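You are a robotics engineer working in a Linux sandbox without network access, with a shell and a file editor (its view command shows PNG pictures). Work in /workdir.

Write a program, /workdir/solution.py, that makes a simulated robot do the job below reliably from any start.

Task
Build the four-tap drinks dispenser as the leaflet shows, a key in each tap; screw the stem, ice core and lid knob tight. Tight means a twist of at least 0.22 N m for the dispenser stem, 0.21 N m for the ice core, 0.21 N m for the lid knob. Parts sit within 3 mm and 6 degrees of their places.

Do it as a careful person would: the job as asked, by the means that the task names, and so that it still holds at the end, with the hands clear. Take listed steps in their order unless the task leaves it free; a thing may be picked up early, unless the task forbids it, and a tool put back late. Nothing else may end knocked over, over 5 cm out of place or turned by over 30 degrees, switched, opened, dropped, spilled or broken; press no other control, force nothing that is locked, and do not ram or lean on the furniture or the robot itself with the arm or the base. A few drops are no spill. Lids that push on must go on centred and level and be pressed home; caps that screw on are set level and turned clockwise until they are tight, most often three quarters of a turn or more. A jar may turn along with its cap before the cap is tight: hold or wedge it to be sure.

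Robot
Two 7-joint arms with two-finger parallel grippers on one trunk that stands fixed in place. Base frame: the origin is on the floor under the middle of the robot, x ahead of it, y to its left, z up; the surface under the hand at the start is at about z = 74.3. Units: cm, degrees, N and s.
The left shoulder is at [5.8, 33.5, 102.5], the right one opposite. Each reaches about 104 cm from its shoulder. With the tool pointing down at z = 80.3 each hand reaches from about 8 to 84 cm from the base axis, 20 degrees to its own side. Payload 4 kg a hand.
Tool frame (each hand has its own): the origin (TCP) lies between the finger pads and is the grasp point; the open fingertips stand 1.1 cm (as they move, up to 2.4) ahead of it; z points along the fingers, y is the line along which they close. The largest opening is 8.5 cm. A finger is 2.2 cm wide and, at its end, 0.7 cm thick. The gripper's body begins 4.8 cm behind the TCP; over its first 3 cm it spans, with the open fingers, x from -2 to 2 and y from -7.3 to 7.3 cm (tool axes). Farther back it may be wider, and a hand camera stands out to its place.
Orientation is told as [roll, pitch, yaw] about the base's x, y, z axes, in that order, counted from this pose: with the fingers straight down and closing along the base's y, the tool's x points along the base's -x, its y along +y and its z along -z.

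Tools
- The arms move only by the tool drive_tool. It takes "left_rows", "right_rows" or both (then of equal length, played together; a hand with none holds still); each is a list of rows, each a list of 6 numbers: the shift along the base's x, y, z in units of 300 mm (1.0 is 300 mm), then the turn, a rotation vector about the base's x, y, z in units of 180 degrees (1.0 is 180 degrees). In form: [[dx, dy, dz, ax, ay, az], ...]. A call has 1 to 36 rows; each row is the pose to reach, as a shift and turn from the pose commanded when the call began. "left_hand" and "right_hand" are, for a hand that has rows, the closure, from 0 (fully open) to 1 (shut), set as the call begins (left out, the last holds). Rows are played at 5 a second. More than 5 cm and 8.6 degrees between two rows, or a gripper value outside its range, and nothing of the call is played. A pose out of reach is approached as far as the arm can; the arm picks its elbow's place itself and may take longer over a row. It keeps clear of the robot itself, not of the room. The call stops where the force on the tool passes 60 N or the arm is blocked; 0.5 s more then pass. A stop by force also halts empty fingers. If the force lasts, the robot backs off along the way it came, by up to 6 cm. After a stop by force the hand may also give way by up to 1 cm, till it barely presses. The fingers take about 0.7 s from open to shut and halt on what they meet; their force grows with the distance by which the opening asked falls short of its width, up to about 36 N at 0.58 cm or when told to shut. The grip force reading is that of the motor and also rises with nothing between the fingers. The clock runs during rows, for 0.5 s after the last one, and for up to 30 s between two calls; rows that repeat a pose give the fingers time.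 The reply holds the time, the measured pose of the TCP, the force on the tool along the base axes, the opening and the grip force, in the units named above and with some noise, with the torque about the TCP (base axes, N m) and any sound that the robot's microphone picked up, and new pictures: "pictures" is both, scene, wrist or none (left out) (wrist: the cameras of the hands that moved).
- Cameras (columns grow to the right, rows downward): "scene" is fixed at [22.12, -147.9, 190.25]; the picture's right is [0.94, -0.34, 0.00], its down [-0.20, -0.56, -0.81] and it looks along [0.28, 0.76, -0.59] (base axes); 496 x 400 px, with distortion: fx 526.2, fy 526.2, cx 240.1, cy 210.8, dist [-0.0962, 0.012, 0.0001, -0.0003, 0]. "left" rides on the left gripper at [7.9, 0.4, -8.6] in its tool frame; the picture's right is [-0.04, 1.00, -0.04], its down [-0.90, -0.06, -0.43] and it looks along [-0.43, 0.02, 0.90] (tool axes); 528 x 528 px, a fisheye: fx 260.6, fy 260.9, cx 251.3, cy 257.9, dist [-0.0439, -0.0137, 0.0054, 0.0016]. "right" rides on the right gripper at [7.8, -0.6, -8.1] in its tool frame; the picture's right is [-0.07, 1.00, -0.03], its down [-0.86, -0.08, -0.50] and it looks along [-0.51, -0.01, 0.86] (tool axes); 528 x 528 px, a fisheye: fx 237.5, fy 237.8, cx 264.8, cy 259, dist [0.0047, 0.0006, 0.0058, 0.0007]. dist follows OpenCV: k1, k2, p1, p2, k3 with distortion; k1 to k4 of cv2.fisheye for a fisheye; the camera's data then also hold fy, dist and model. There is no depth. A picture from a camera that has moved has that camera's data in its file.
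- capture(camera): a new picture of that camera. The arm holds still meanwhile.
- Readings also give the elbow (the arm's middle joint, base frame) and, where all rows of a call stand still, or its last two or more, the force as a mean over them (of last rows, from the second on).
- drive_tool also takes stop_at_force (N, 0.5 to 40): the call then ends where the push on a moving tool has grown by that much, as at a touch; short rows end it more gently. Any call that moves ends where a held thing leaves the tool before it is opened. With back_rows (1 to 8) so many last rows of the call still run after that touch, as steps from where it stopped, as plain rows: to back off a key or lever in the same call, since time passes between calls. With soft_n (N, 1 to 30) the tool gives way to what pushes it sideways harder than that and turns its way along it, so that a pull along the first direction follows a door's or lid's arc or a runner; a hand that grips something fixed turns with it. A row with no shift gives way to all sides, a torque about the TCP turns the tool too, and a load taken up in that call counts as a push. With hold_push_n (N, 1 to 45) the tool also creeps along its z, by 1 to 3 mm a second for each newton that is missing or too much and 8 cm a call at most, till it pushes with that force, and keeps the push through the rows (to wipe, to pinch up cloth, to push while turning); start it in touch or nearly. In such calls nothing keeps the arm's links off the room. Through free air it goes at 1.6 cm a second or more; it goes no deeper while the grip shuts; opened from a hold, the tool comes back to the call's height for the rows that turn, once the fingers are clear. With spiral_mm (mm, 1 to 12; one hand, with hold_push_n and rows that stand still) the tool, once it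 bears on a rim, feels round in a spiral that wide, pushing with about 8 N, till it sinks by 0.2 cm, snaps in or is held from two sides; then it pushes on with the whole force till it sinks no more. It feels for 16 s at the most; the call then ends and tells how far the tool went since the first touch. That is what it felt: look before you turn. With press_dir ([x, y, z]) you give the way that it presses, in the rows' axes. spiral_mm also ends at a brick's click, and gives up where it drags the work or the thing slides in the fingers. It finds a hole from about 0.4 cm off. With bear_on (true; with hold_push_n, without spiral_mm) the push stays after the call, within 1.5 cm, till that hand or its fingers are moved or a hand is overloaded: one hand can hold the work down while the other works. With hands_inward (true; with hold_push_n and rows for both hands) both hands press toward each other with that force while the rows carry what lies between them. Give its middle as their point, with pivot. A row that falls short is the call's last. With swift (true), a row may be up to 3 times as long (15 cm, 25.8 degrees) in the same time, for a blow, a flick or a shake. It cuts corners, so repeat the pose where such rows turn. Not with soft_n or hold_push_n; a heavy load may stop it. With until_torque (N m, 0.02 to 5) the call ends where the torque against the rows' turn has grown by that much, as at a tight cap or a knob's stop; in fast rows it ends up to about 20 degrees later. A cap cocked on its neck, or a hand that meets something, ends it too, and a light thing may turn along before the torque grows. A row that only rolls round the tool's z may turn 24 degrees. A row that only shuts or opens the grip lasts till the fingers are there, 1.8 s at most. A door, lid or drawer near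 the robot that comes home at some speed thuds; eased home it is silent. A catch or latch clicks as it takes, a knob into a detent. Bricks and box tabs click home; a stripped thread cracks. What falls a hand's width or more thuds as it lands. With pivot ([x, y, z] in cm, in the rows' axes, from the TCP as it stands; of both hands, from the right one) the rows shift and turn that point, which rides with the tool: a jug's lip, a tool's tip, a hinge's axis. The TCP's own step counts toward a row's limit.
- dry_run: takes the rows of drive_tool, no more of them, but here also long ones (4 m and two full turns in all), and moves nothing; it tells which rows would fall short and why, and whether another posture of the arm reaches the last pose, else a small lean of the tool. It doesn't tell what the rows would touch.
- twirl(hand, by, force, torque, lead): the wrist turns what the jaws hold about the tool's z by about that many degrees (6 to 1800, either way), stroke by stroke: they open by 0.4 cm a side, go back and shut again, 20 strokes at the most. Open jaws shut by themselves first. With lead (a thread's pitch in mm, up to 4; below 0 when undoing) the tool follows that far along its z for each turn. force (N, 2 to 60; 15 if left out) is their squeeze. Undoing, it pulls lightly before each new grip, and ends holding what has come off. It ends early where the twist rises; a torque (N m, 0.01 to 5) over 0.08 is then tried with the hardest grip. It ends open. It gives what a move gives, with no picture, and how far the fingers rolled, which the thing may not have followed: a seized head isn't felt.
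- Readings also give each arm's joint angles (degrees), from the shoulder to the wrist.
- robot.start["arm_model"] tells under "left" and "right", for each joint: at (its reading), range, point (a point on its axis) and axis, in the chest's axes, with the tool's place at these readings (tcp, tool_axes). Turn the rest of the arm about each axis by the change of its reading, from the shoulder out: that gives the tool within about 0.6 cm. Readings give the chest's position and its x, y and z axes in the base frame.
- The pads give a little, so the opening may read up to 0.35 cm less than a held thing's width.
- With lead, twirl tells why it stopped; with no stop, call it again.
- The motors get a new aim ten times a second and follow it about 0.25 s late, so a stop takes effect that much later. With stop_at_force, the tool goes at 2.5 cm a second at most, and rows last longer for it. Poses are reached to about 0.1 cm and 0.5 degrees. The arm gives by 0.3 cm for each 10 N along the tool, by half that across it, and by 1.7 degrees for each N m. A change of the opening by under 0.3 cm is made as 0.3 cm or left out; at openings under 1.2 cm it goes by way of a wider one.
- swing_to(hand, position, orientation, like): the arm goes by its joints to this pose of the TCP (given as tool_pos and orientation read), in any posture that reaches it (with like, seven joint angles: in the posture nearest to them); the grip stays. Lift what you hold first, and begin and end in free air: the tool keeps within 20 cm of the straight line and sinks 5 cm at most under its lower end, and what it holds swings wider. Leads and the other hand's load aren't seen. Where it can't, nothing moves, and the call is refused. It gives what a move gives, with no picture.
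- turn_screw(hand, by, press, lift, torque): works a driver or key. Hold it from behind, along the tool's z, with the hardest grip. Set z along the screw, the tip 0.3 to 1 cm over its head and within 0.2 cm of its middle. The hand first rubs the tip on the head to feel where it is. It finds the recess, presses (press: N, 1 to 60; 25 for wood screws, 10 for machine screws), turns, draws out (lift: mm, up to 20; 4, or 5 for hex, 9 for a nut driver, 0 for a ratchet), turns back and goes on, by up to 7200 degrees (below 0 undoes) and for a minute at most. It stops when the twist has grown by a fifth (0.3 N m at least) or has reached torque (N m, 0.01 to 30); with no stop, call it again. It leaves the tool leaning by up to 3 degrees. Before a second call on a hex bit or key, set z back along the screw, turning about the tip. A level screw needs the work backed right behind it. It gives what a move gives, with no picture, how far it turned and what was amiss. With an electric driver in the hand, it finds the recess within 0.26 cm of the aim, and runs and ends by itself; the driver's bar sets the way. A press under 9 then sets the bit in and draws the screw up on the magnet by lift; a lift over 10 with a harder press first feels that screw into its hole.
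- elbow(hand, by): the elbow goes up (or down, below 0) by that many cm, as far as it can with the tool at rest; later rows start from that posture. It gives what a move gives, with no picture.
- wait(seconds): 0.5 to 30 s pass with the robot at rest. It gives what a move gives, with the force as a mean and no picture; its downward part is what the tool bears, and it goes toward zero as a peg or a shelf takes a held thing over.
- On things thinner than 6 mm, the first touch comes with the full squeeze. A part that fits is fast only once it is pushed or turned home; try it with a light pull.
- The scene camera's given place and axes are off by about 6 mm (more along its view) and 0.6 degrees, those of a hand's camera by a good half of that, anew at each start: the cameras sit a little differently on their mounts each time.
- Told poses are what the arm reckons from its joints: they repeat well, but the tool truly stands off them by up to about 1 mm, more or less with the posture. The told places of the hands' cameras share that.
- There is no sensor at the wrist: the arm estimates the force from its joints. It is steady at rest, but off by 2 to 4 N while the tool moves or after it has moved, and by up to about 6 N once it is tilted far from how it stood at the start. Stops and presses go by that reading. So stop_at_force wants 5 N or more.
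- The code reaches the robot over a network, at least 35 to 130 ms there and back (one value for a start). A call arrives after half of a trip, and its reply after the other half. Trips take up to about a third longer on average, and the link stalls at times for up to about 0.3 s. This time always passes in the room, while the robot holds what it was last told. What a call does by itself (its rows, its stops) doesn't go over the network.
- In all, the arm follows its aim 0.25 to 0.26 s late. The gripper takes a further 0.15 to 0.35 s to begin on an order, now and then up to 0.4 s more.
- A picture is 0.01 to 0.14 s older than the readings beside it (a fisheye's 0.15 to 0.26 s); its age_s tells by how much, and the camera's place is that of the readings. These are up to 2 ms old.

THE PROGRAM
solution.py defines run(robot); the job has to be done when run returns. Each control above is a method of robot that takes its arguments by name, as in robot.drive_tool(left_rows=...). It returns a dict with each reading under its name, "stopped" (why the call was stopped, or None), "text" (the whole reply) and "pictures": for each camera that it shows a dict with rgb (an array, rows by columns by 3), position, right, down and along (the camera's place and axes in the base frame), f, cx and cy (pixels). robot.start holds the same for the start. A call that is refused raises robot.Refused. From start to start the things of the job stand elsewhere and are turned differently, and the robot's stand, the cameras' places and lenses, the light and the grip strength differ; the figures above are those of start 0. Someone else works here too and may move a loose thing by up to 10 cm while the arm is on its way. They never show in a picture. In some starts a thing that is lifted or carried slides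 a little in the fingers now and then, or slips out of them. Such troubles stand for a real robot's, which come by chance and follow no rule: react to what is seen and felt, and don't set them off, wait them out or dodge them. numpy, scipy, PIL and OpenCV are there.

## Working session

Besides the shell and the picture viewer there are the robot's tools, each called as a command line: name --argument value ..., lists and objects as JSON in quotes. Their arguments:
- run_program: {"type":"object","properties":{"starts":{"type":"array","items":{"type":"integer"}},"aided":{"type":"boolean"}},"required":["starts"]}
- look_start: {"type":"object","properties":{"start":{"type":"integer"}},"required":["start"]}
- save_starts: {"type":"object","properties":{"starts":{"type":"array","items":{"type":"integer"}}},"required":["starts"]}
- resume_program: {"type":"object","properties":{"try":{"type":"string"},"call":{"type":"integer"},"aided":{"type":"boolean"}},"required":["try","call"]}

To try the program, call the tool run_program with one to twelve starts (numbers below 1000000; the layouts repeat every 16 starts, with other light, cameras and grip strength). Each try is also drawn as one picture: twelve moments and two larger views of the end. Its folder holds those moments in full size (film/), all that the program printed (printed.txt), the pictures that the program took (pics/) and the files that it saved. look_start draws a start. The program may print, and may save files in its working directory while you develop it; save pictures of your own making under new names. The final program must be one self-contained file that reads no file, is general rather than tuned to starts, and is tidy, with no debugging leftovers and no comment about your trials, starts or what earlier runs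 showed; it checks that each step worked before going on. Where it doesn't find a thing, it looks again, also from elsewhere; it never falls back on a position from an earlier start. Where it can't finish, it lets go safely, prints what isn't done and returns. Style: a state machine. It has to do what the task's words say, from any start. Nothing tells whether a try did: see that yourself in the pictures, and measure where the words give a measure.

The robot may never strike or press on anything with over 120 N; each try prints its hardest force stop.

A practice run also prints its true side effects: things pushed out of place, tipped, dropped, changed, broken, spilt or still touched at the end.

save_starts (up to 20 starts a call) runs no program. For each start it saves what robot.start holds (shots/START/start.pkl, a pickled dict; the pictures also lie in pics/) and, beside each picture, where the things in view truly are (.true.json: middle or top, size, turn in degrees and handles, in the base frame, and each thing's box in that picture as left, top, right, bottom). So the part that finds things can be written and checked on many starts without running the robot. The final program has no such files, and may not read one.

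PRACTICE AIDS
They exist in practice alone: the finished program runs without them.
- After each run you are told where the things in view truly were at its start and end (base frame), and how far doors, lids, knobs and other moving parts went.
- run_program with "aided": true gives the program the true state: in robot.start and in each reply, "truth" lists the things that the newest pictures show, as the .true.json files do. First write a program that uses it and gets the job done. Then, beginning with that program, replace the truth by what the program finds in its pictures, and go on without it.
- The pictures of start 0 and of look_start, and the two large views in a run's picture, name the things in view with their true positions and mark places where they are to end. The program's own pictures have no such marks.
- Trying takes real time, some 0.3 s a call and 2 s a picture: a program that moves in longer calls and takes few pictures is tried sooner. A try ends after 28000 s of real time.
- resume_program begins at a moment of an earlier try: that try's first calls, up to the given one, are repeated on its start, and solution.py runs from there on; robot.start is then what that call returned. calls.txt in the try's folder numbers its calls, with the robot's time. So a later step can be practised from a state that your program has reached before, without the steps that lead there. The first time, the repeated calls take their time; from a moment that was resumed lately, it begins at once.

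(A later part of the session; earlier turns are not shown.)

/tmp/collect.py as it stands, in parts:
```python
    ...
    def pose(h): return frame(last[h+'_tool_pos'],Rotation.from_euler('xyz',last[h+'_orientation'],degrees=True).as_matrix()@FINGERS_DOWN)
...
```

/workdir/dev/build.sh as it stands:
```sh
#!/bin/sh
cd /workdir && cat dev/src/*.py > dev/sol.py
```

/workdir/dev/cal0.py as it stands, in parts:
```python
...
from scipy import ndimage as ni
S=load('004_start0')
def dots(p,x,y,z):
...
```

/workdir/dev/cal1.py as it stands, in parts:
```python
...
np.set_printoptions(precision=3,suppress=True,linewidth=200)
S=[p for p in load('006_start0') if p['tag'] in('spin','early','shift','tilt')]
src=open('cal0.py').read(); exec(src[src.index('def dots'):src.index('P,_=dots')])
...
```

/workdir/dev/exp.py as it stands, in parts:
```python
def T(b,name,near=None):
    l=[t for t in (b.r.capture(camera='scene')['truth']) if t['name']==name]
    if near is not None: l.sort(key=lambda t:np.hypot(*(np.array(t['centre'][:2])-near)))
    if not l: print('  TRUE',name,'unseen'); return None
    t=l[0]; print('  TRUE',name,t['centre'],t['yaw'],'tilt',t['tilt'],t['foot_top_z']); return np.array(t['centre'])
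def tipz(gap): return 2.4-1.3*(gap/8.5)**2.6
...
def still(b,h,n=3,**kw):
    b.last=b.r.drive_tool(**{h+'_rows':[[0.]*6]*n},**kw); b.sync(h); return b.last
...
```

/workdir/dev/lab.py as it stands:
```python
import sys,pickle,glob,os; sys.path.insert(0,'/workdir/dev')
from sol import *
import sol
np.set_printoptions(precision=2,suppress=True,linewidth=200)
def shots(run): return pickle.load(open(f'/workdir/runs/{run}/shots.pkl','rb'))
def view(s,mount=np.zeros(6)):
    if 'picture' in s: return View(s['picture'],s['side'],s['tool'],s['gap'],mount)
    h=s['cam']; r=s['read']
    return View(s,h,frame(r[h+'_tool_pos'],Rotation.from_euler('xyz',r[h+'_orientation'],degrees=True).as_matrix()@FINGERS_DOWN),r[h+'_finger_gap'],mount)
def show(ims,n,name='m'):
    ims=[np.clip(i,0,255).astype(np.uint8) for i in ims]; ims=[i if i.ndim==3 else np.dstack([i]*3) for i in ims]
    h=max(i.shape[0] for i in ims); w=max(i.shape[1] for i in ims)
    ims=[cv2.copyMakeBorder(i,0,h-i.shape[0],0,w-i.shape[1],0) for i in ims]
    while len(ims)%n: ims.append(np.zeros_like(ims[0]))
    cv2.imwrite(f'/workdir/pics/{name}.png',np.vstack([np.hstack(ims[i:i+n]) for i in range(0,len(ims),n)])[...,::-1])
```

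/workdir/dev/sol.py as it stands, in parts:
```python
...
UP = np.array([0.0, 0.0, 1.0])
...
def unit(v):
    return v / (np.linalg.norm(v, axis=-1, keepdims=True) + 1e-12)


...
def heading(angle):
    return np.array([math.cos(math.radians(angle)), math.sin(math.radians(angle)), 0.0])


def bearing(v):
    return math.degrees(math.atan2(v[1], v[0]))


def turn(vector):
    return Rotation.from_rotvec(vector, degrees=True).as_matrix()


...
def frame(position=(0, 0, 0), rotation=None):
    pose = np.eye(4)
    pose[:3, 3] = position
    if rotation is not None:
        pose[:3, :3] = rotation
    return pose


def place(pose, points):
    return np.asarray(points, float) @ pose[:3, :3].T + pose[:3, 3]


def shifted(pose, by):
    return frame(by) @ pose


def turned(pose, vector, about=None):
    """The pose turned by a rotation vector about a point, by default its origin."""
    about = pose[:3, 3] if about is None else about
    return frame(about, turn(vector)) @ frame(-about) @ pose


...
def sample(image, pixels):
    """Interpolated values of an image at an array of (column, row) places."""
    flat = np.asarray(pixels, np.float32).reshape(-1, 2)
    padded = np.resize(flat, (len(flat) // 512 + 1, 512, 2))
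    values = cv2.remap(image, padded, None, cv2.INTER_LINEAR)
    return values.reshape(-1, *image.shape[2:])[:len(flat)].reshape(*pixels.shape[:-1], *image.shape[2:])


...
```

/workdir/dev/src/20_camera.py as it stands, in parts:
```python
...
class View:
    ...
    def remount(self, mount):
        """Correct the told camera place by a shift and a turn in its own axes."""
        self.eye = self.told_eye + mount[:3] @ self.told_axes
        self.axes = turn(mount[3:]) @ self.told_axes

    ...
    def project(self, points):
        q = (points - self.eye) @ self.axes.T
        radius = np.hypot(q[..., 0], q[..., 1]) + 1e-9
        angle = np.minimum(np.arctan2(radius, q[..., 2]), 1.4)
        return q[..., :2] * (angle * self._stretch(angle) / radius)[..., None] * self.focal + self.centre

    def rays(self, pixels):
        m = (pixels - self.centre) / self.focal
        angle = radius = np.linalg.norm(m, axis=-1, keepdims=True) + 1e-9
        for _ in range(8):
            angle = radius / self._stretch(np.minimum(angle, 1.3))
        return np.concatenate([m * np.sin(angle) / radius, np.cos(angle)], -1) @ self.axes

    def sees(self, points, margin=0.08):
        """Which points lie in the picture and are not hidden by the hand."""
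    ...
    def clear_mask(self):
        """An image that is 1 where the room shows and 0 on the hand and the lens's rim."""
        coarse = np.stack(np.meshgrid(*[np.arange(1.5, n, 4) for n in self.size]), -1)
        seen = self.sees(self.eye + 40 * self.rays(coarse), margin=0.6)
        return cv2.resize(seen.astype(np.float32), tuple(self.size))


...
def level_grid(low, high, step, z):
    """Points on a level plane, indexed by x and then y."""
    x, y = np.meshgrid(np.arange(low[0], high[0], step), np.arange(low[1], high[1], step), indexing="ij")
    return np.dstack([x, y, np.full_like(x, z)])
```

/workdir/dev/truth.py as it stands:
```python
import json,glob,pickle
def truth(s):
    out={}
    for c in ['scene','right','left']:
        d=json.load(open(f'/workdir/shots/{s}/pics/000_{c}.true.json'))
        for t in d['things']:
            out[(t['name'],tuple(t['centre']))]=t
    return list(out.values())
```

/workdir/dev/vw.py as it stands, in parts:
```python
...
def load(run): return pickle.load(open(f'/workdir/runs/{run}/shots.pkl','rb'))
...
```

View /workdir/pics/m.png

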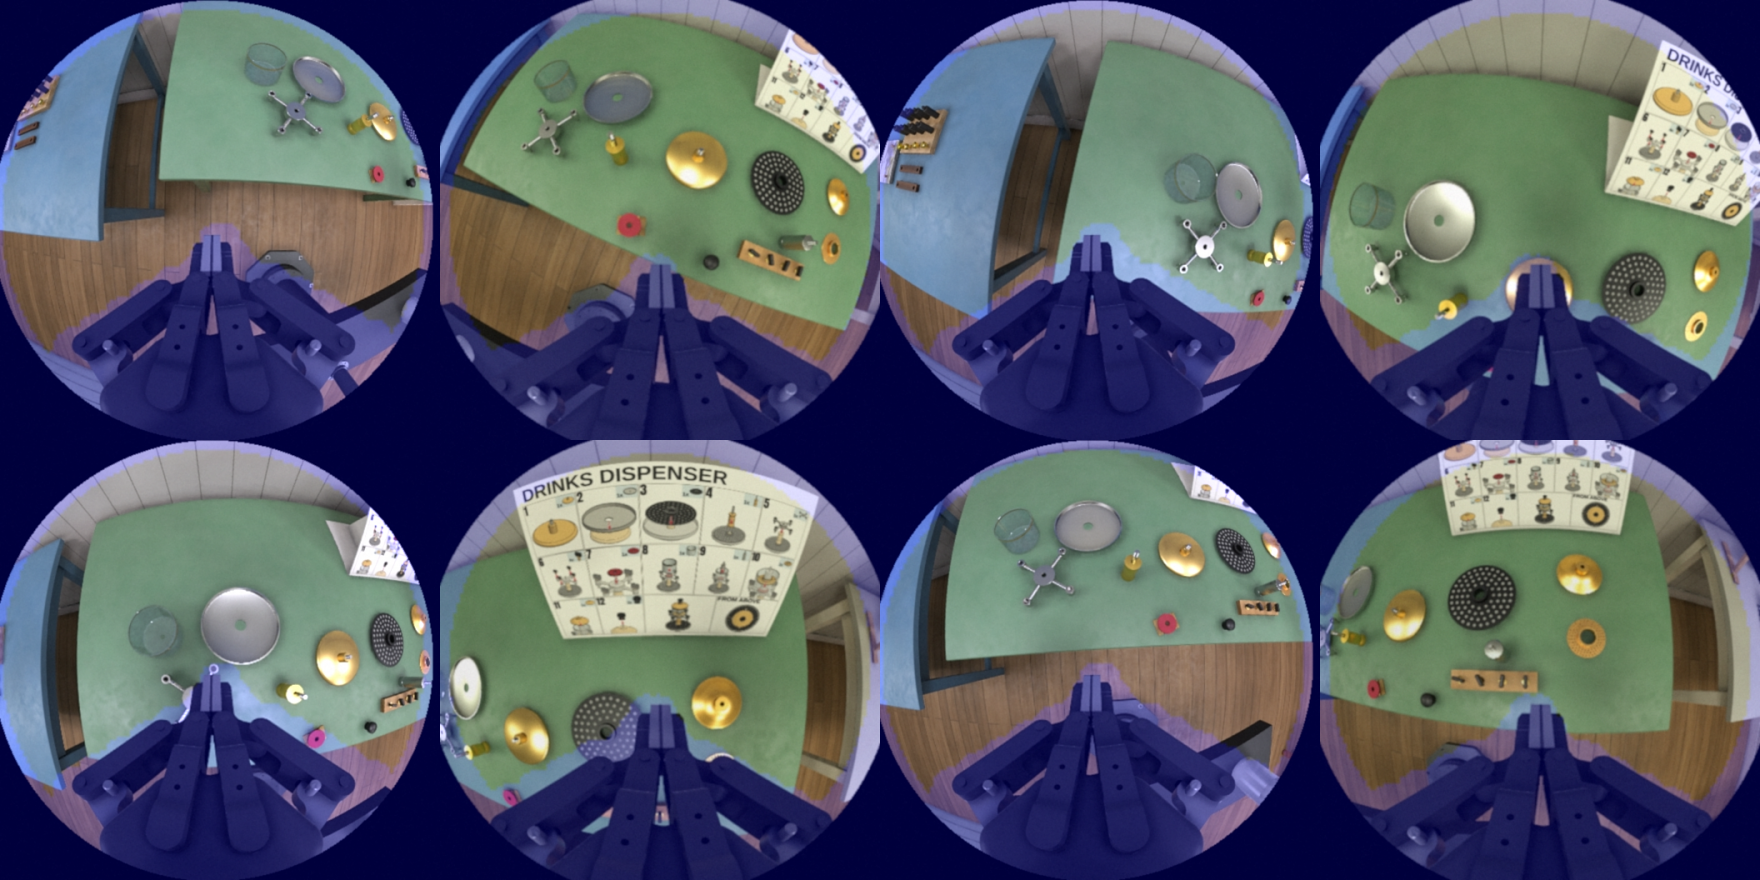

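```bash
cd /workdir && sed -i 's/margin=0.6)/margin=0.35)/' dev/src/20_camera.py && cat > dev/src/30_shapes.py <<'E'
# ---------------------------------------------------------------- shapes

class Lathe:
    """A turned solid: a closed profile of (radius, height), and its sharp circles."""

    def __init__(self, profile, circles=(), at=np.eye(4), outline=True):
        self.profile = np.array(profile + profile[:1], float)
        self.circles, self.at, self.back = circles, at, np.linalg.inv(at)
        self.outline = outline

    def edges(self, eye):
        """Points on the circles and the outline as seen from the eye, with their tangents."""
        eye = place(self.back, eye)
        points, tangents = [], []
        for r, z in self.circles:
            a = np.linspace(0, 2 * np.pi, int(16 + 12 * r), endpoint=False)
            points.append(np.c_[r * np.cos(a), r * np.sin(a), np.full_like(a, z)])
            tangents.append(np.c_[-np.sin(a), np.cos(a), 0 * a])
        for start, end in zip(self.profile, self.profile[1:]):
            dr, dz = unit(end - start)
            if dz < 0.3 or not self.outline:
                continue
            n = math.ceil(np.linalg.norm(end - start) / 0.2)
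            r, z = (start + (end - start) * ((np.arange(n) + 0.5) / n)[:, None]).T
            cosine = (dz * r - dr * (z - eye[2])) / (dz * math.hypot(*eye[:2]) + 1e-9)
            r, z, cosine = (v[np.abs(cosine) < 0.8] for v in (r, z, cosine))
            for sign in (-1, 1):
                a = math.atan2(eye[1], eye[0]) + sign * np.arccos(cosine)
                points.append(np.c_[r * np.cos(a), r * np.sin(a), z])
                tangents.append(np.c_[dr * np.cos(a), dr * np.sin(a), np.full_like(a, dz)])
        return place(self.at, np.vstack(points)), np.vstack(tangents) @ self.at[:3, :3].T

    def hides(self, points, eye):
        """Which points have this solid between them and the eye."""
        p = place(self.back, points)[:, None]
        d = unit(place(self.back, eye) - p)
        start, step = self.profile[:-1], np.diff(self.profile, axis=0)
        a, b = step[:, 1], -step[:, 0]
        level, slope = a * start[:, 0] + b * (start[:, 1] - p[..., 2]), -b * d[..., 2]
        qa = a * a * (d[..., :2] ** 2).sum(-1) - slope ** 2 + 1e-12
        qb = a * a * (p[..., :2] * d[..., :2]).sum(-1) - level * slope
        qc = a * a * (p[..., :2] ** 2).sum(-1) - level ** 2
        hidden = np.zeros(len(points), bool)
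        for sign in (-1, 1):
            t = (sign * np.sqrt(np.maximum(qb * qb - qa * qc, 0)) - qb) / qa
            q = p + t[..., None] * d
            rz = np.stack([np.hypot(q[..., 0], q[..., 1]), q[..., 2]], -1) - start
            along = np.clip((rz * step).sum(-1) / ((step ** 2).sum(-1) + 1e-12), 0, 1)
            hidden |= ((np.linalg.norm(rz - along[..., None] * step, axis=-1) < 1e-3) & (t > 0.03)).any(1)
        return hidden

    def skin(self):
        """Points spread over the surface."""
        points = []
        for start, end in zip(self.profile, self.profile[1:]):
            for r, z in np.linspace(start, end, math.ceil(np.linalg.norm(end - start) / 1.8), endpoint=False):
                a = np.linspace(0, 2 * np.pi, 4 * math.ceil(0.3 + r), endpoint=False)
                points.append(np.c_[r * np.cos(a), r * np.sin(a), np.full_like(a, z)])
        return place(self.at, np.vstack(points))


class Box:
    """A box about the z axis, given by its half length, half width, bottom and top."""

    def __init__(self, x, y, bottom, top):
        self.middle = UP * (bottom + top) / 2
        self.half = np.array([x, y, (top - bottom) / 2])
        self.circles = ()

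    def edges(self, eye):
        points, tangents = [np.zeros((0, 3))], [np.zeros((0, 3))]
        eye = eye - self.middle
        for i, sj, sk in product(range(3), (-1, 1), (-1, 1)):
            j, k = (i + 1) % 3, (i + 2) % 3
            if (sj * eye[j] > self.half[j]) != (sk * eye[k] > self.half[k]):
                along = np.linspace(0.2 - self.half[i], self.half[i] - 0.2, int(9 * math.sqrt(self.half[i])))
                edge = np.zeros((len(along), 3))
                edge[:, i], edge[:, j], edge[:, k] = along, sj * self.half[j], sk * self.half[k]
                points.append(edge + self.middle)
                tangents.append(np.tile(np.eye(3)[i], (len(along), 1)))
        return np.vstack(points), np.vstack(tangents)

    def hides(self, points, eye):
        d = unit(eye - points) + 1e-9
        ends = np.stack([(self.middle + s * (self.half - 0.02) - points) / d for s in (-1, 1)])
        return ends.max(0).min(1) > np.maximum(ends.min(0).max(1), 0)

    def skin(self):
        return self.middle + np.array(list(product(*[np.linspace(-h, h, 2 + int(h)) for h in self.half])))


class Shape:
    """A part's form at its nominal size: origin under its middle, z along its axis."""

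    def __init__(self, *solids, folds=0, see_through=False):
        self.solids, self.folds, self.see_through = solids, folds, see_through
        self.skin = np.vstack([solid.skin() for solid in solids])
        self.radius = float(np.hypot(self.skin[:, 0], self.skin[:, 1]).max())
        self.height = float(self.skin[:, 2].max())

    def edges(self, eye):
        points, tangents = (np.vstack(v) for v in zip(*[solid.edges(eye) for solid in self.solids]))
        shown = ~self.hides(points, eye)
        return points[shown], tangents[shown]

    def hides(self, points, eye):
        return np.any([solid.hides(points, eye) for solid in self.solids], axis=0) & (not self.see_through)


TAP_RADIUS = 6.85
TAPS = [frame(TAP_RADIUS * heading(a), turn(UP * a)) for a in (0, 90, 180, 270)]

SHAPES = {
    "foot": Shape(Lathe([(0, 0), (6.5, 0), (6.5, 0.8), (6.0, 1.4), (1.13, 1.55), (1.13, 3.9), (0.95, 4.05),
                         (0.4, 4.05), (0.4, 5.4), (0, 5.4)],
                        [(6.5, 0), (6.5, 0.8), (1.13, 1.55), (1.13, 3.9), (0.4, 5.4)])),
    "drip pan": Shape(Lathe([(1.22, 0), (8.1, 0), (8.4, 1.5), (8.1, 1.5), (7.8, 0.3), (1.22, 0.3)],
                            [(8.4, 1.5), (8.1, 1.5), (1.22, 0.3)])),
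    "drip grid": Shape(Lathe([(1.25, 0), (7.6, 0), (7.6, 1.15), (1.8, 1.15), (1.8, 2.3), (1.25, 2.3)],
                             [(7.6, 1.15), (1.8, 2.3), (1.25, 2.3)])),
    "stem": Shape(Lathe([(0, 0), (1.58, 0), (1.58, 0.6), (1.25, 1.5), (1.5, 3.0), (1.5, 5.2), (1.25, 6.1),
                         (1.72, 6.8), (1.72, 7.35), (0.42, 7.35), (0.42, 11.5), (0, 11.5)],
                        [(1.58, 0), (1.72, 7.35), (0.42, 11.5)])),
    "tap ring": Shape(Lathe([(0.54, 1.8), (2.43, 1.8), (2.43, 3.6), (0.54, 3.6)], [(2.43, 3.6), (0.54, 3.6)]),
                      *[Lathe([(0, 0), (0.35, 0), (0.35, 1.3), (0.92, 1.5), (0.92, 3.6), (0.57, 3.6),
                               (0.57, 1.9), (0, 1.9)], [(0.92, 3.6), (0.57, 3.6)], tap, outline=False)
                        for tap in TAPS],
                      *[Lathe([(0, 0.9), (0.4, 0.9), (0.4, 4.4), (0, 4.4)], (),
                              tap @ frame(2.7 * UP, turn([0, -90, 0]))) for tap in TAPS], folds=4),
    "key": Shape(Box(1.22, 0.37, 2.0, 3.55),
                 Lathe([(0, 0), (0.46, 0), (0.46, 1.7), (0.75, 1.7), (0.75, 2.0), (0, 2.0)],
                       [(0.46, 0), (0.75, 2.0)]), folds=2),
    "seal": Shape(Lathe([(0.54, 0), (2.28, 0), (2.28, 0.5), (0.54, 0.5)], [(2.28, 0), (2.28, 0.5), (0.54, 0.5)])),
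    "globe": Shape(Lathe([(0.54, 0), (4.8, 0), (4.8, 8.1), (4.45, 8.1), (4.45, 0.5), (0.54, 0.5)],
                         [(4.8, 7.3), (4.8, 6.9), (4.45, 0.5), (0.54, 0.5)]), see_through=True),
    "ice core": Shape(Lathe([(0, 0), (1.5, 0), (1.5, 9.25), (0.3, 9.25), (0.3, 11.9), (0, 11.9)],
                            [(1.5, 0), (1.5, 9.25), (0.3, 11.9)])),
    "strainer": Shape(Lathe([(1.63, 0), (4.1, 0), (4.1, 0.2), (2.06, 0.2), (2.06, 1.5), (1.63, 1.5)],
                            [(4.1, 0.2), (2.06, 0.2), (2.06, 1.5), (1.63, 1.5)])),
    "lid": Shape(Lathe([(0.45, 0), (4.3, 0), (4.3, 0.6), (5.05, 0.6), (5.05, 0.9), (3.6, 1.8), (1.32, 2.5),
                        (1.32, 3.7), (0.45, 3.7)], [(5.05, 0.9), (1.32, 2.5), (1.32, 3.7), (0.45, 3.7)])),
    "knob": Shape(Lathe([(0, 0), (1.08, 0), (1.08, 1.4), (1.5, 1.7), (1.5, 2.6), (1.1, 2.95), (0, 3.0)],
                        [(1.08, 0), (1.5, 1.7), (1.5, 2.6)])),
    "key block": Shape(Box(8.5, 1.9, 0, 1.7), folds=2),
}


E
cat > dev/src/40_fit.py <<'E'
# ---------------------------------------------------------------- fitting shapes to pictures

@dataclass(eq=False)
class Thing:
    """A part at its true size, where it is believed to be."""
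    kind: str
    pose: np.ndarray
    size: float
    match: float = 0.0

    @property
    def shape(self):
        return SHAPES[self.kind]

    @property
    def at(self):
        return self.pose[:3, 3]

    @property
    def middle(self):
        return self.point(UP * self.shape.height / 2)

    @property
    def top(self):
        return self.point(UP * self.shape.height)

    def point(self, local):
        return place(self.pose, np.asarray(local) * self.size)

    def local(self, points):
        return (points - self.at) @ self.pose[:3, :3] / self.size

    def moved(self, pose):
        return Thing(self.kind, pose, self.size)

    def edges(self, view, others=()):
        """The edge points that the view shows, and the picture's direction across each."""
        points, tangents = self.shape.edges(self.local(view.eye))
        points, tangents = self.point(points), tangents @ self.pose[:3, :3].T
        shown = view.sees(points)
        for other in others:
            shown &= ~other.shape.hides(other.local(points), other.local(view.eye))
        points = points[shown]
        along = unit(view.project(points + 0.01 * tangents[shown]) - view.project(points))
        return points, along[:, ::-1] * [1, -1]


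def edge_support(view, points, across):
    """For each edge point, from -1 to 1: has the picture an edge of that direction there?"""
    doubled = np.stack([across[:, 0] ** 2 - across[:, 1] ** 2, 2 * across[:, 0] * across[:, 1]], -1)
    return (sample(view.directions, view.project(points)) * doubled).sum(-1)


def match(thing, views, others=()):
    support = np.concatenate([edge_support(view, *thing.edges(view, others)) for view in views])
    return float(support.sum() / (len(support) + 10))


def shifts_within(reach, step, axes=np.eye(3)[:2]):
    steps = np.arange(-round(reach / step), round(reach / step) + 1) * step
    shifts = np.array(list(product(steps, repeat=len(axes)))) @ axes
    return shifts[np.linalg.norm(shifts, axis=1) <= reach + 1e-6]


def search(guesses, views, shifts, others=(), keep=1):
    """The guesses that match best, each moved by its best shift."""
    found = []
    for guess in guesses:
        total, count = np.zeros(len(shifts)), 10
        for view in views:
            points, across = guess.edges(view, others)
            thin = slice(None, None, len(points) // 150 + 1)
            total += edge_support(view, points[thin] + shifts[:, None], across[thin]).sum(1)
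            count += len(points[thin])
        found.append(guess.moved(shifted(guess.pose, shifts[total.argmax()])))
        found[-1].match = total.max() / count
    return sorted(found, key=lambda thing: -thing.match)[:keep]


def pixel_slopes(view, points):
    """How each point's pixel moves with its place: an array of 2 x 3 matrices."""
    return np.stack([view.project(points + 0.01 * e) - view.project(points) for e in np.eye(3)], -1) / 0.01


def motions(points, pivot, axes=np.eye(3)):
    """How points move per cm along, and per degree about, three axes: 3 x 6 matrices."""
    slides = np.broadcast_to(axes.T, (len(points), 3, 3))
    turns = np.stack([np.cross(axis, points - pivot) for axis in axes], -1)
    return np.concatenate([slides, np.radians(turns)], -1)


def edge_offsets(view, points, across, reach):
    """How many pixels off the nearest clear edge lies from each point, and how clear it is."""
    steps = np.arange(-2 * reach - 1, 2 * reach + 1.1, 0.5)
    line = view.project(points)[:, None] + steps[:, None] * across[:, None]
    along = (across[:, ::-1] * [1, -1])[:, None]
    profile = sum(sample(view.smooth, line + k * along) for k in (-1.2, 0, 1.2)) / 3
    slope = np.linalg.norm(profile[:, 2:] - profile[:, :-2], axis=-1)
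    before, here, after = slope[:, :-2], slope[:, 1:-1], slope[:, 2:]
    clear = here ** 2 / (here ** 2 + (view.grain + 1.5) ** 2)
    appeal = clear * here ** 0.4 * np.exp(-0.5 * (steps[2:-2] / reach) ** 2) * ((here >= before) & (here > after))
    best = np.arange(len(points)), appeal.argmax(1)
    fine = 0.25 * (before - after)[best] / np.minimum((before + after - 2 * here)[best], -1e-6)
    return steps[2:-2][best[1]] + np.clip(fine, -0.25, 0.25), clear[best] * (appeal[best] > 0)


def refine(thing, views, spread, others=(), axes=np.eye(3), pivot=None):
    """Move a thing onto the pictures' edges; spread tells how freely it may shift and turn."""
    pivot = thing.middle if pivot is None else pivot
    stiffness, moved = 1 / np.maximum(spread, 1e-4) ** 2, np.zeros(6)
    for reach in (2.0, 1.5, 1.0, 1.0):
        normal, pull = np.diag(stiffness), -stiffness * moved
        for view in views:
            points, across = thing.edges(view, others)
            if len(points):
                offset, clear = edge_offsets(view, points, across, reach)
                rows = np.einsum("ni,nij,njk->nk", across, pixel_slopes(view, points), motions(points, pivot, axes))
                weight = clear / (1 + (offset / (0.6 * reach)) ** 2) ** 2
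                normal, pull = normal + (rows.T * weight) @ rows, pull + (rows.T * weight) @ offset
        step = np.linalg.solve(normal, pull)
        moved += step
        thing = thing.moved(shifted(turned(thing.pose, step[3:] @ axes, pivot), step[:3] @ axes))
        pivot = pivot + step[:3] @ axes
    thing.match = match(thing, views, others)
    return thing


# ---------------------------------------------------------------- the grid's dots as a gauge

DOT_RINGS = ((12, 2.9), (18, 4.15), (24, 5.4), (30, 6.65))
DOT_HEIGHT = 1.15
DOTS = np.array([r * heading(360 * k / n) + DOT_HEIGHT * UP for n, r in DOT_RINGS for k in range(n)])


def bright_dots(view, middle, reach):
    """Light dots on a dark ground, on the level plane through the middle."""
    step = 0.07
    ground = level_grid(middle - reach, middle + reach, step, middle[2])
    grey = sample(view.rgb, view.project(ground)).mean(2)
    blob = cv2.GaussianBlur(grey, (0, 0), 0.16 / step) - cv2.GaussianBlur(grey, (0, 0), 0.26 / step)
    i, j = np.nonzero(((blob == ndimage.maximum_filter(blob, 11)) & (blob > 4))[9:-9, 9:-9])
    i, j = i + 9, j + 9
    ring = np.array([heading(a)[:2] for a in range(0, 360, 30)]) * 0.6 / step
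    around = sample(grey, np.c_[j, i][:, None] + ring)
    rise = grey[i, j] - around.mean(1)
    good = (rise > 0.3 * grey[i, j]) & (np.ptp(around, axis=1) < 0.45 * rise)
    i, j = i[good], j[good]
    dots = ground[i, j]
    for axis, (di, dj) in enumerate(((1, 0), (0, 1))):
        before, after = blob[i - di, j - dj], blob[i + di, j + dj]
        dots[:, axis] += step * 0.5 * (before - after) / (before + after - 2 * blob[i, j] - 1e-6)
    return dots[view.sees(dots, margin=0.3)]


def read_dots(view, grid, reach=1.5):
    """The grid as this view alone places it, and the (dot numbers, pixels) that it shows."""
    middle = grid.point(DOT_HEIGHT * UP)
    dots = bright_dots(view, middle, 7.8 + reach)
    if len(dots) < 16:
        return None
    centres = middle + shifts_within(reach, 0.12)
    radii = np.linalg.norm(dots - centres[:, None], axis=-1)
    sizes = grid.size * np.linspace(0.94, 1.06, 7)
    rings = (radii / sizes[:, None, None] - DOT_RINGS[0][1]) / (DOT_RINGS[1][1] - DOT_RINGS[0][1])
    fit = (np.cos(2 * np.pi * rings) * (np.abs(rings - 1.5) < 1.9)).sum(-1)
    s, c = np.unravel_index(fit.argmax(), fit.shape)
    counts = np.array([n for n, _ in DOT_RINGS])[np.clip(np.round(rings[s, c]), 0, 3).astype(int)]
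    angles = np.arctan2(dots[:, 1] - centres[c, 1], dots[:, 0] - centres[c, 0])
    yaws = bearing(grid.pose[:3, 0]) + np.arange(-30, 30, 0.5)
    yaw = yaws[np.cos(counts * (angles - np.radians(yaws)[:, None])).sum(1).argmax()]
    seen = Thing(grid.kind, frame(centres[c] - DOT_HEIGHT * sizes[s] * UP, turn(UP * yaw)), sizes[s])
    off, number = cKDTree(seen.point(DOTS)).query(dots)
    good = off < 0.3
    if good.sum() < max(16, 0.7 * (radii[c] < 7).sum()):
        return None
    seen.pose = shifted(seen.pose, (dots[good] - seen.point(DOTS[number[good]])).mean(0))
    return seen, number[good], view.project(dots[good])


def calibrate(sessions, mounts, size):
    """Solve for the cameras' mounts, the parts' size and the grid's places.

    A session is a grid and the views in which it stood still. Each view may be a
    little off by the arm's own error. Grids and mounts are updated in place.
    """
    sides, sightings = list(mounts), []
    for n, (grid, views) in enumerate(sessions):
        for view in views:
            view.remount(mounts[view.side])
            reading = read_dots(view, grid)
            if reading:
                grid.pose = frame(grid.at, reading[0].pose[:3, :3])
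                sightings.append((n, view, *reading[1:]))
    spread = np.r_[[0.35] * 12, 0.03, [0.05] * 6, [5.0] * 4 * len(sessions)]
    offsets = np.zeros((2, 3))
    for _ in range(4):
        state = np.r_[mounts[sides[0]], mounts[sides[1]], size - 1, offsets.ravel(), np.zeros(4 * len(sessions))]
        normal, pull = np.diag(1 / spread ** 2), -state / spread ** 2
        for n, view, number, pixels in sightings:
            grid, k = sessions[n][0], sides.index(view.side)
            view.remount(mounts[view.side])
            points = grid.point(DOTS[number]) + offsets[k]
            moves = np.zeros((len(points), 3, len(spread) + 6))
            moves[..., 6 * k:6 * k + 6] = motions(points, view.eye, view.axes) * [-1, -1, -1, 1, 1, 1]
            moves[..., 12] = (points - grid.at) / size
            moves[..., 13 + 3 * k:16 + 3 * k] = np.eye(3)
            moves[..., 19 + 4 * n:23 + 4 * n] = motions(points, grid.at)[..., [0, 1, 2, 5]]
            moves[..., -6:] = motions(points, view.tool[:3, 3]) * [0.03, 0.03, 0.03, 0.07, 0.07, 0.07]
            miss = pixels - view.project(points)
            trust = 3 / (1 + ((miss - np.median(miss, axis=0)) ** 2).sum(1))
            rows = (pixel_slopes(view, points) @ moves * trust[:, None, None]).reshape(2 * len(points), -1)
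            rows, own = rows[:, :-6], rows[:, -6:]
            rest = rows - own @ np.linalg.solve(own.T @ own + np.eye(6), own.T @ rows)
            normal, pull = normal + rest.T @ rows, pull + rest.T @ (miss * trust[:, None]).ravel()
        step = np.linalg.solve(normal, pull)
        for k, side in enumerate(sides):
            mounts[side] += step[6 * k:6 * k + 6]
        size += step[12]
        offsets += step[13:19].reshape(2, 3)
        for n, (grid, _) in enumerate(sessions):
            grid.pose = shifted(turned(grid.pose, UP * step[22 + 4 * n]), step[19 + 4 * n:22 + 4 * n])
            grid.size = size
    for _, views in sessions:
        for view in views:
            view.remount(mounts[view.side])
    return size, [view for _, view, _, _ in sightings]


E
sed -i '/self.mount = mount/d' dev/src/20_camera.py
dev/build.sh; cd dev; cat >> lab.py <<'E'
NAMES={'dispenser foot':'foot','drip pan':'drip pan','drip grid':'drip grid','tap ring':'tap ring','tap key':'key','rubber seal':'seal','glass globe':'globe','strainer ring':'strainer','dispenser lid':'lid','dispenser stem':'stem','ice core':'ice core','lid knob':'knob','key block':'key block'}
from truth import truth
def true_size(s):
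    T={t['name']:t for t in truth(s)}; T0={t['name']:t for t in truth(0)}
    f=lambda T:sum(T[n]['size'][0] for n in('drip pan','drip grid','tap ring','dispenser foot','dispenser lid','glass globe'))+T['ice core']['size'][2]+T['dispenser stem']['size'][2]
    return f(T)/f(T0)
def true_things(tr,size):
    return [Thing(NAMES[t['name']],frame([*t['centre'][:2],t['foot_top_z'][0]],turn(UP*t['yaw'])),size) for t in tr if t['name'] in NAMES]
def overlay(v,things,px=440,others=(),pad=14):
    P=np.vstack([v.project(t.point(t.shape.skin)) for t in things[:1]]); lo=P.min(0)-pad; hi=P.max(0)+pad; w=(hi-lo).max(); lo=(lo+hi)/2-w/2; k=px/w
    im=cv2.warpAffine(v.rgb,np.array([[k,0,-lo[0]*k],[0,k,-lo[1]*k]]),(px,px),flags=cv2.INTER_CUBIC); im=np.clip(im,0,255).astype(np.uint8)
    for t,col in zip(things,[(255,0,255),(0,255,255),(255,0,0)]*9):
        for p in v.project(t.edges(v,[o for o in others if o is not t])[0]): cv2.circle(im,tuple(np.round((p-lo)*k*8).astype(int)),8,col,-1,cv2.LINE_AA,3)
    return im
E
cat > t_cal.py <<'E'
from lab import *
import time
for s in (0,1,2,3,4,5,7):
    S=shots(f'012_start{s}'); V=[view(x) for x in S]; ts=true_size(s)
    tg=[t for t in true_things(truth(s),ts) if t.kind=='drip grid'][0]
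    g=Thing('drip grid',frame([*(tg.at[:2]+.3),74.]),1.0); m={'left':np.zeros(6),'right':np.zeros(6)}; t0=time.time()
    size,used=calibrate([(g,V)],m,1.0)
    print(s,round(size/ts,4),g.at-tg.at,[v.side[0] for v in used],m['left'],m['right'],round(time.time()-t0,1))
V=[view(x) for x in shots('012_start0')]; g=Thing('drip grid',frame([73.2,10.8,74.]),1.0); g2=Thing('drip grid',frame([69.3,-21.9,76.1]),1.0)
V+=[view(x) for x in shots('004_start0')[4:11]]
V2=[view(p) for p in shots('006_start0') if p['tag'] in('spin','shift','tilt')]
m={'left':np.zeros(6),'right':np.zeros(6)}
size,used=calibrate([(g,V),(g2,V2)],m,1.0); print(size,g.at,g2.at,len(used),m); pickle.dump((m,size),open('mount0.pkl','wb'))
ring=np.repeat(range(4),[12,18,24,30]); acc=[]
for v in V2+V[8:]:
    gg=g2 if v in V2 else g
    seen,n,px=read_dots(v,gg); d=v.rays(px); z=gg.point(DOT_HEIGHT*UP)[2]; P=v.eye+d*((z-v.eye[2])/d[:,2])[:,None]
    r=np.linalg.norm((P-seen.at)[:,:2],axis=1); acc.append([r[ring[n]==k].mean() for k in range(4)])
print(np.round(np.mean(acc,0),3).tolist(),np.std(acc,0))
E
python3 t_cal.py
```

```text
0 0.9885 [0.32 0.11 0.02] ['l', 'r', 'l', 'r', 'l', 'l'] [ 0.04  0.07  0.04  0.18  0.11 -0.17] [-0.08  0.13  0.05  0.03  0.07 -0.12] 0.1
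1 0.9881 [0.01 0.23 0.56] ['r', 'r', 'l', 'r', 'l', 'r'] [-0.11 -0.15 -0.02 -0.09 -0.15  0.44] [-0.15  0.26  0.11  0.33  0.18 -0.27] 0.1
2 0.989 [0.42 0.06 0.07] ['r', 'r', 'l', 'r', 'l', 'r'] [ 0.43 -0.26 -0.31  0.04 -0.13  0.07] [-0.33 -0.01  0.23 -0.4   0.04 -0.27] 0.1
3 0.9913 [0.48 0.13 0.04] ['r', 'r', 'l', 'r', 'l', 'r'] [ 0.18 -0.18 -0.1  -0.09 -0.09  0.1 ] [-0.1   0.    0.08  0.05 -0.17  0.13] 0.1
4 0.9897 [ 0.46  0.05 -0.23] ['l', 'r', 'l', 'r', 'l', 'l'] [ 0.03  0.09  0.28 -0.17 -0.25  0.06] [ 0.13 -0.09 -0.44 -0.01  0.35  0.3 ] 0.1
5 0.99 [0.35 0.05 0.35] ['l', 'r', 'l', 'r', 'l', 'r', 'l', 'r'] [ 0.38 -0.2  -0.2   0.01 -0.18  0.5 ] [ 0.14 -0.19  0.13 -0.09  0.1   0.42] 0.1
7 0.9914 [0.54 0.59 0.38] ['l', 'l'] [ 0.04 -0.01 -0.    0.06 -0.35  0.24] [0. 0. 0. 0. 0. 0.] 0.1
0.9884406266101983 [73.3  10.79 74.31] [ 69.26 -21.88  76.14] 28 {'left': array([ 0.06,  0.16, -0.05,  0.29, -0.03, -0.28]), 'right': array([-0.07,  0.41,  0.16,  0.12, -0.01, -0.33])}
[2.862, 4.095, 5.329, 6.57] [0.01 0.02 0.02 0.02]
```

```bash
cd /workdir && sed -i 's/^DOT_RINGS = .*/DOT_RINGS = ((12, 2.866), (18, 4.102), (24, 5.338), (30, 6.574))/' dev/src/40_fit.py && dev/build.sh && cd dev && python3 t_cal.py | tail -2 && cat > t_model.py <<'E'
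from lab import *
m,_=pickle.load(open('mount0.pkl','rb'))
data={}
for run in('003_start0','004_start0','005_start0','010_start0','011_start0'):
    for p in shots(run):
        if run>'009' and not p['tag'].endswith('pre'): continue
        if run=='005_start0': continue
        v=view(p,m[p['cam']])
        for t in true_things(p['truth'],1.0):
            if t.at[2]<75.6 and np.linalg.norm(t.middle-v.eye)<15+2.2*max(t.shape.radius,t.shape.height/2) and v.sees(t.point(t.shape.skin)).mean()>.9:
                data.setdefault((t.kind,tuple(t.at)),(t,[]))[1].append(v)
best={}
for (k,_),(t,V) in data.items():
    if k not in best or len(V)>len(best[k][1]): best[k]=(t,V)
ims=[]
for k,(t,V) in best.items():
    if len(sys.argv)>1 and k not in sys.argv[1:]: continue
    f=refine(t,V,np.array([.3,.3,.01,0,0,2 if t.shape.folds else 0])); print(k,len(V),f.at-t.at,round(f.match,2))
    V.sort(key=lambda v:np.linalg.norm(t.middle-v.eye)); V=sorted(V[:5],key=lambda v:unit(v.eye-t.middle)[2])
    for v in ([V[0],V[-1]] if len(sys.argv)==1 else [V[0],V[len(V)//2],V[-1]]):
        g=refine(f,[v],np.array([.05,.05,.03,0,0,0])); ims.append(overlay(v,[g],320 if len(sys.argv)==1 else 330,pad=5))
show(ims,6)
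E
python3 t_model.py
```

```text
0.9999012090126449 [73.3  10.79 74.29] [ 69.26 -21.88  76.12] 28 {'left': array([ 0.06,  0.16, -0.05,  0.29, -0.03, -0.28]), 'right': array([-0.07,  0.41,  0.16,  0.12, -0.01, -0.33])}
[2.862, 4.095, 5.328, 6.57] [0.01 0.02 0.02 0.02]
foot 8 [ 0.02 -0.05  0.  ] 0.67
drip pan 5 [ 0.03 -0.02  0.02] 0.81
ice core 6 [-0.02 -0.02 -0.  ] 0.7
knob 4 [-0.04 -0.05  0.  ] 0.84
key block 8 [0.03 0.04 0.01] 0.71
strainer 3 [-0.02 -0.04  0.  ] 0.78
key 7 [ 0.01 -0.01 -0.  ] 0.37
stem 7 [ 0.01  0.01 -0.  ] 0.62
drip grid 12 [ 0.05 -0.02 -0.  ] 0.74
tap ring 8 [-0.01  0.03  0.02] 0.63
globe 5 [ 0.02 -0.04 -0.01] 0.43
lid 3 [ 0.03 -0.09 -0.  ] 0.87
seal 3 [ 0.04 -0.09  0.  ] 0.82
```

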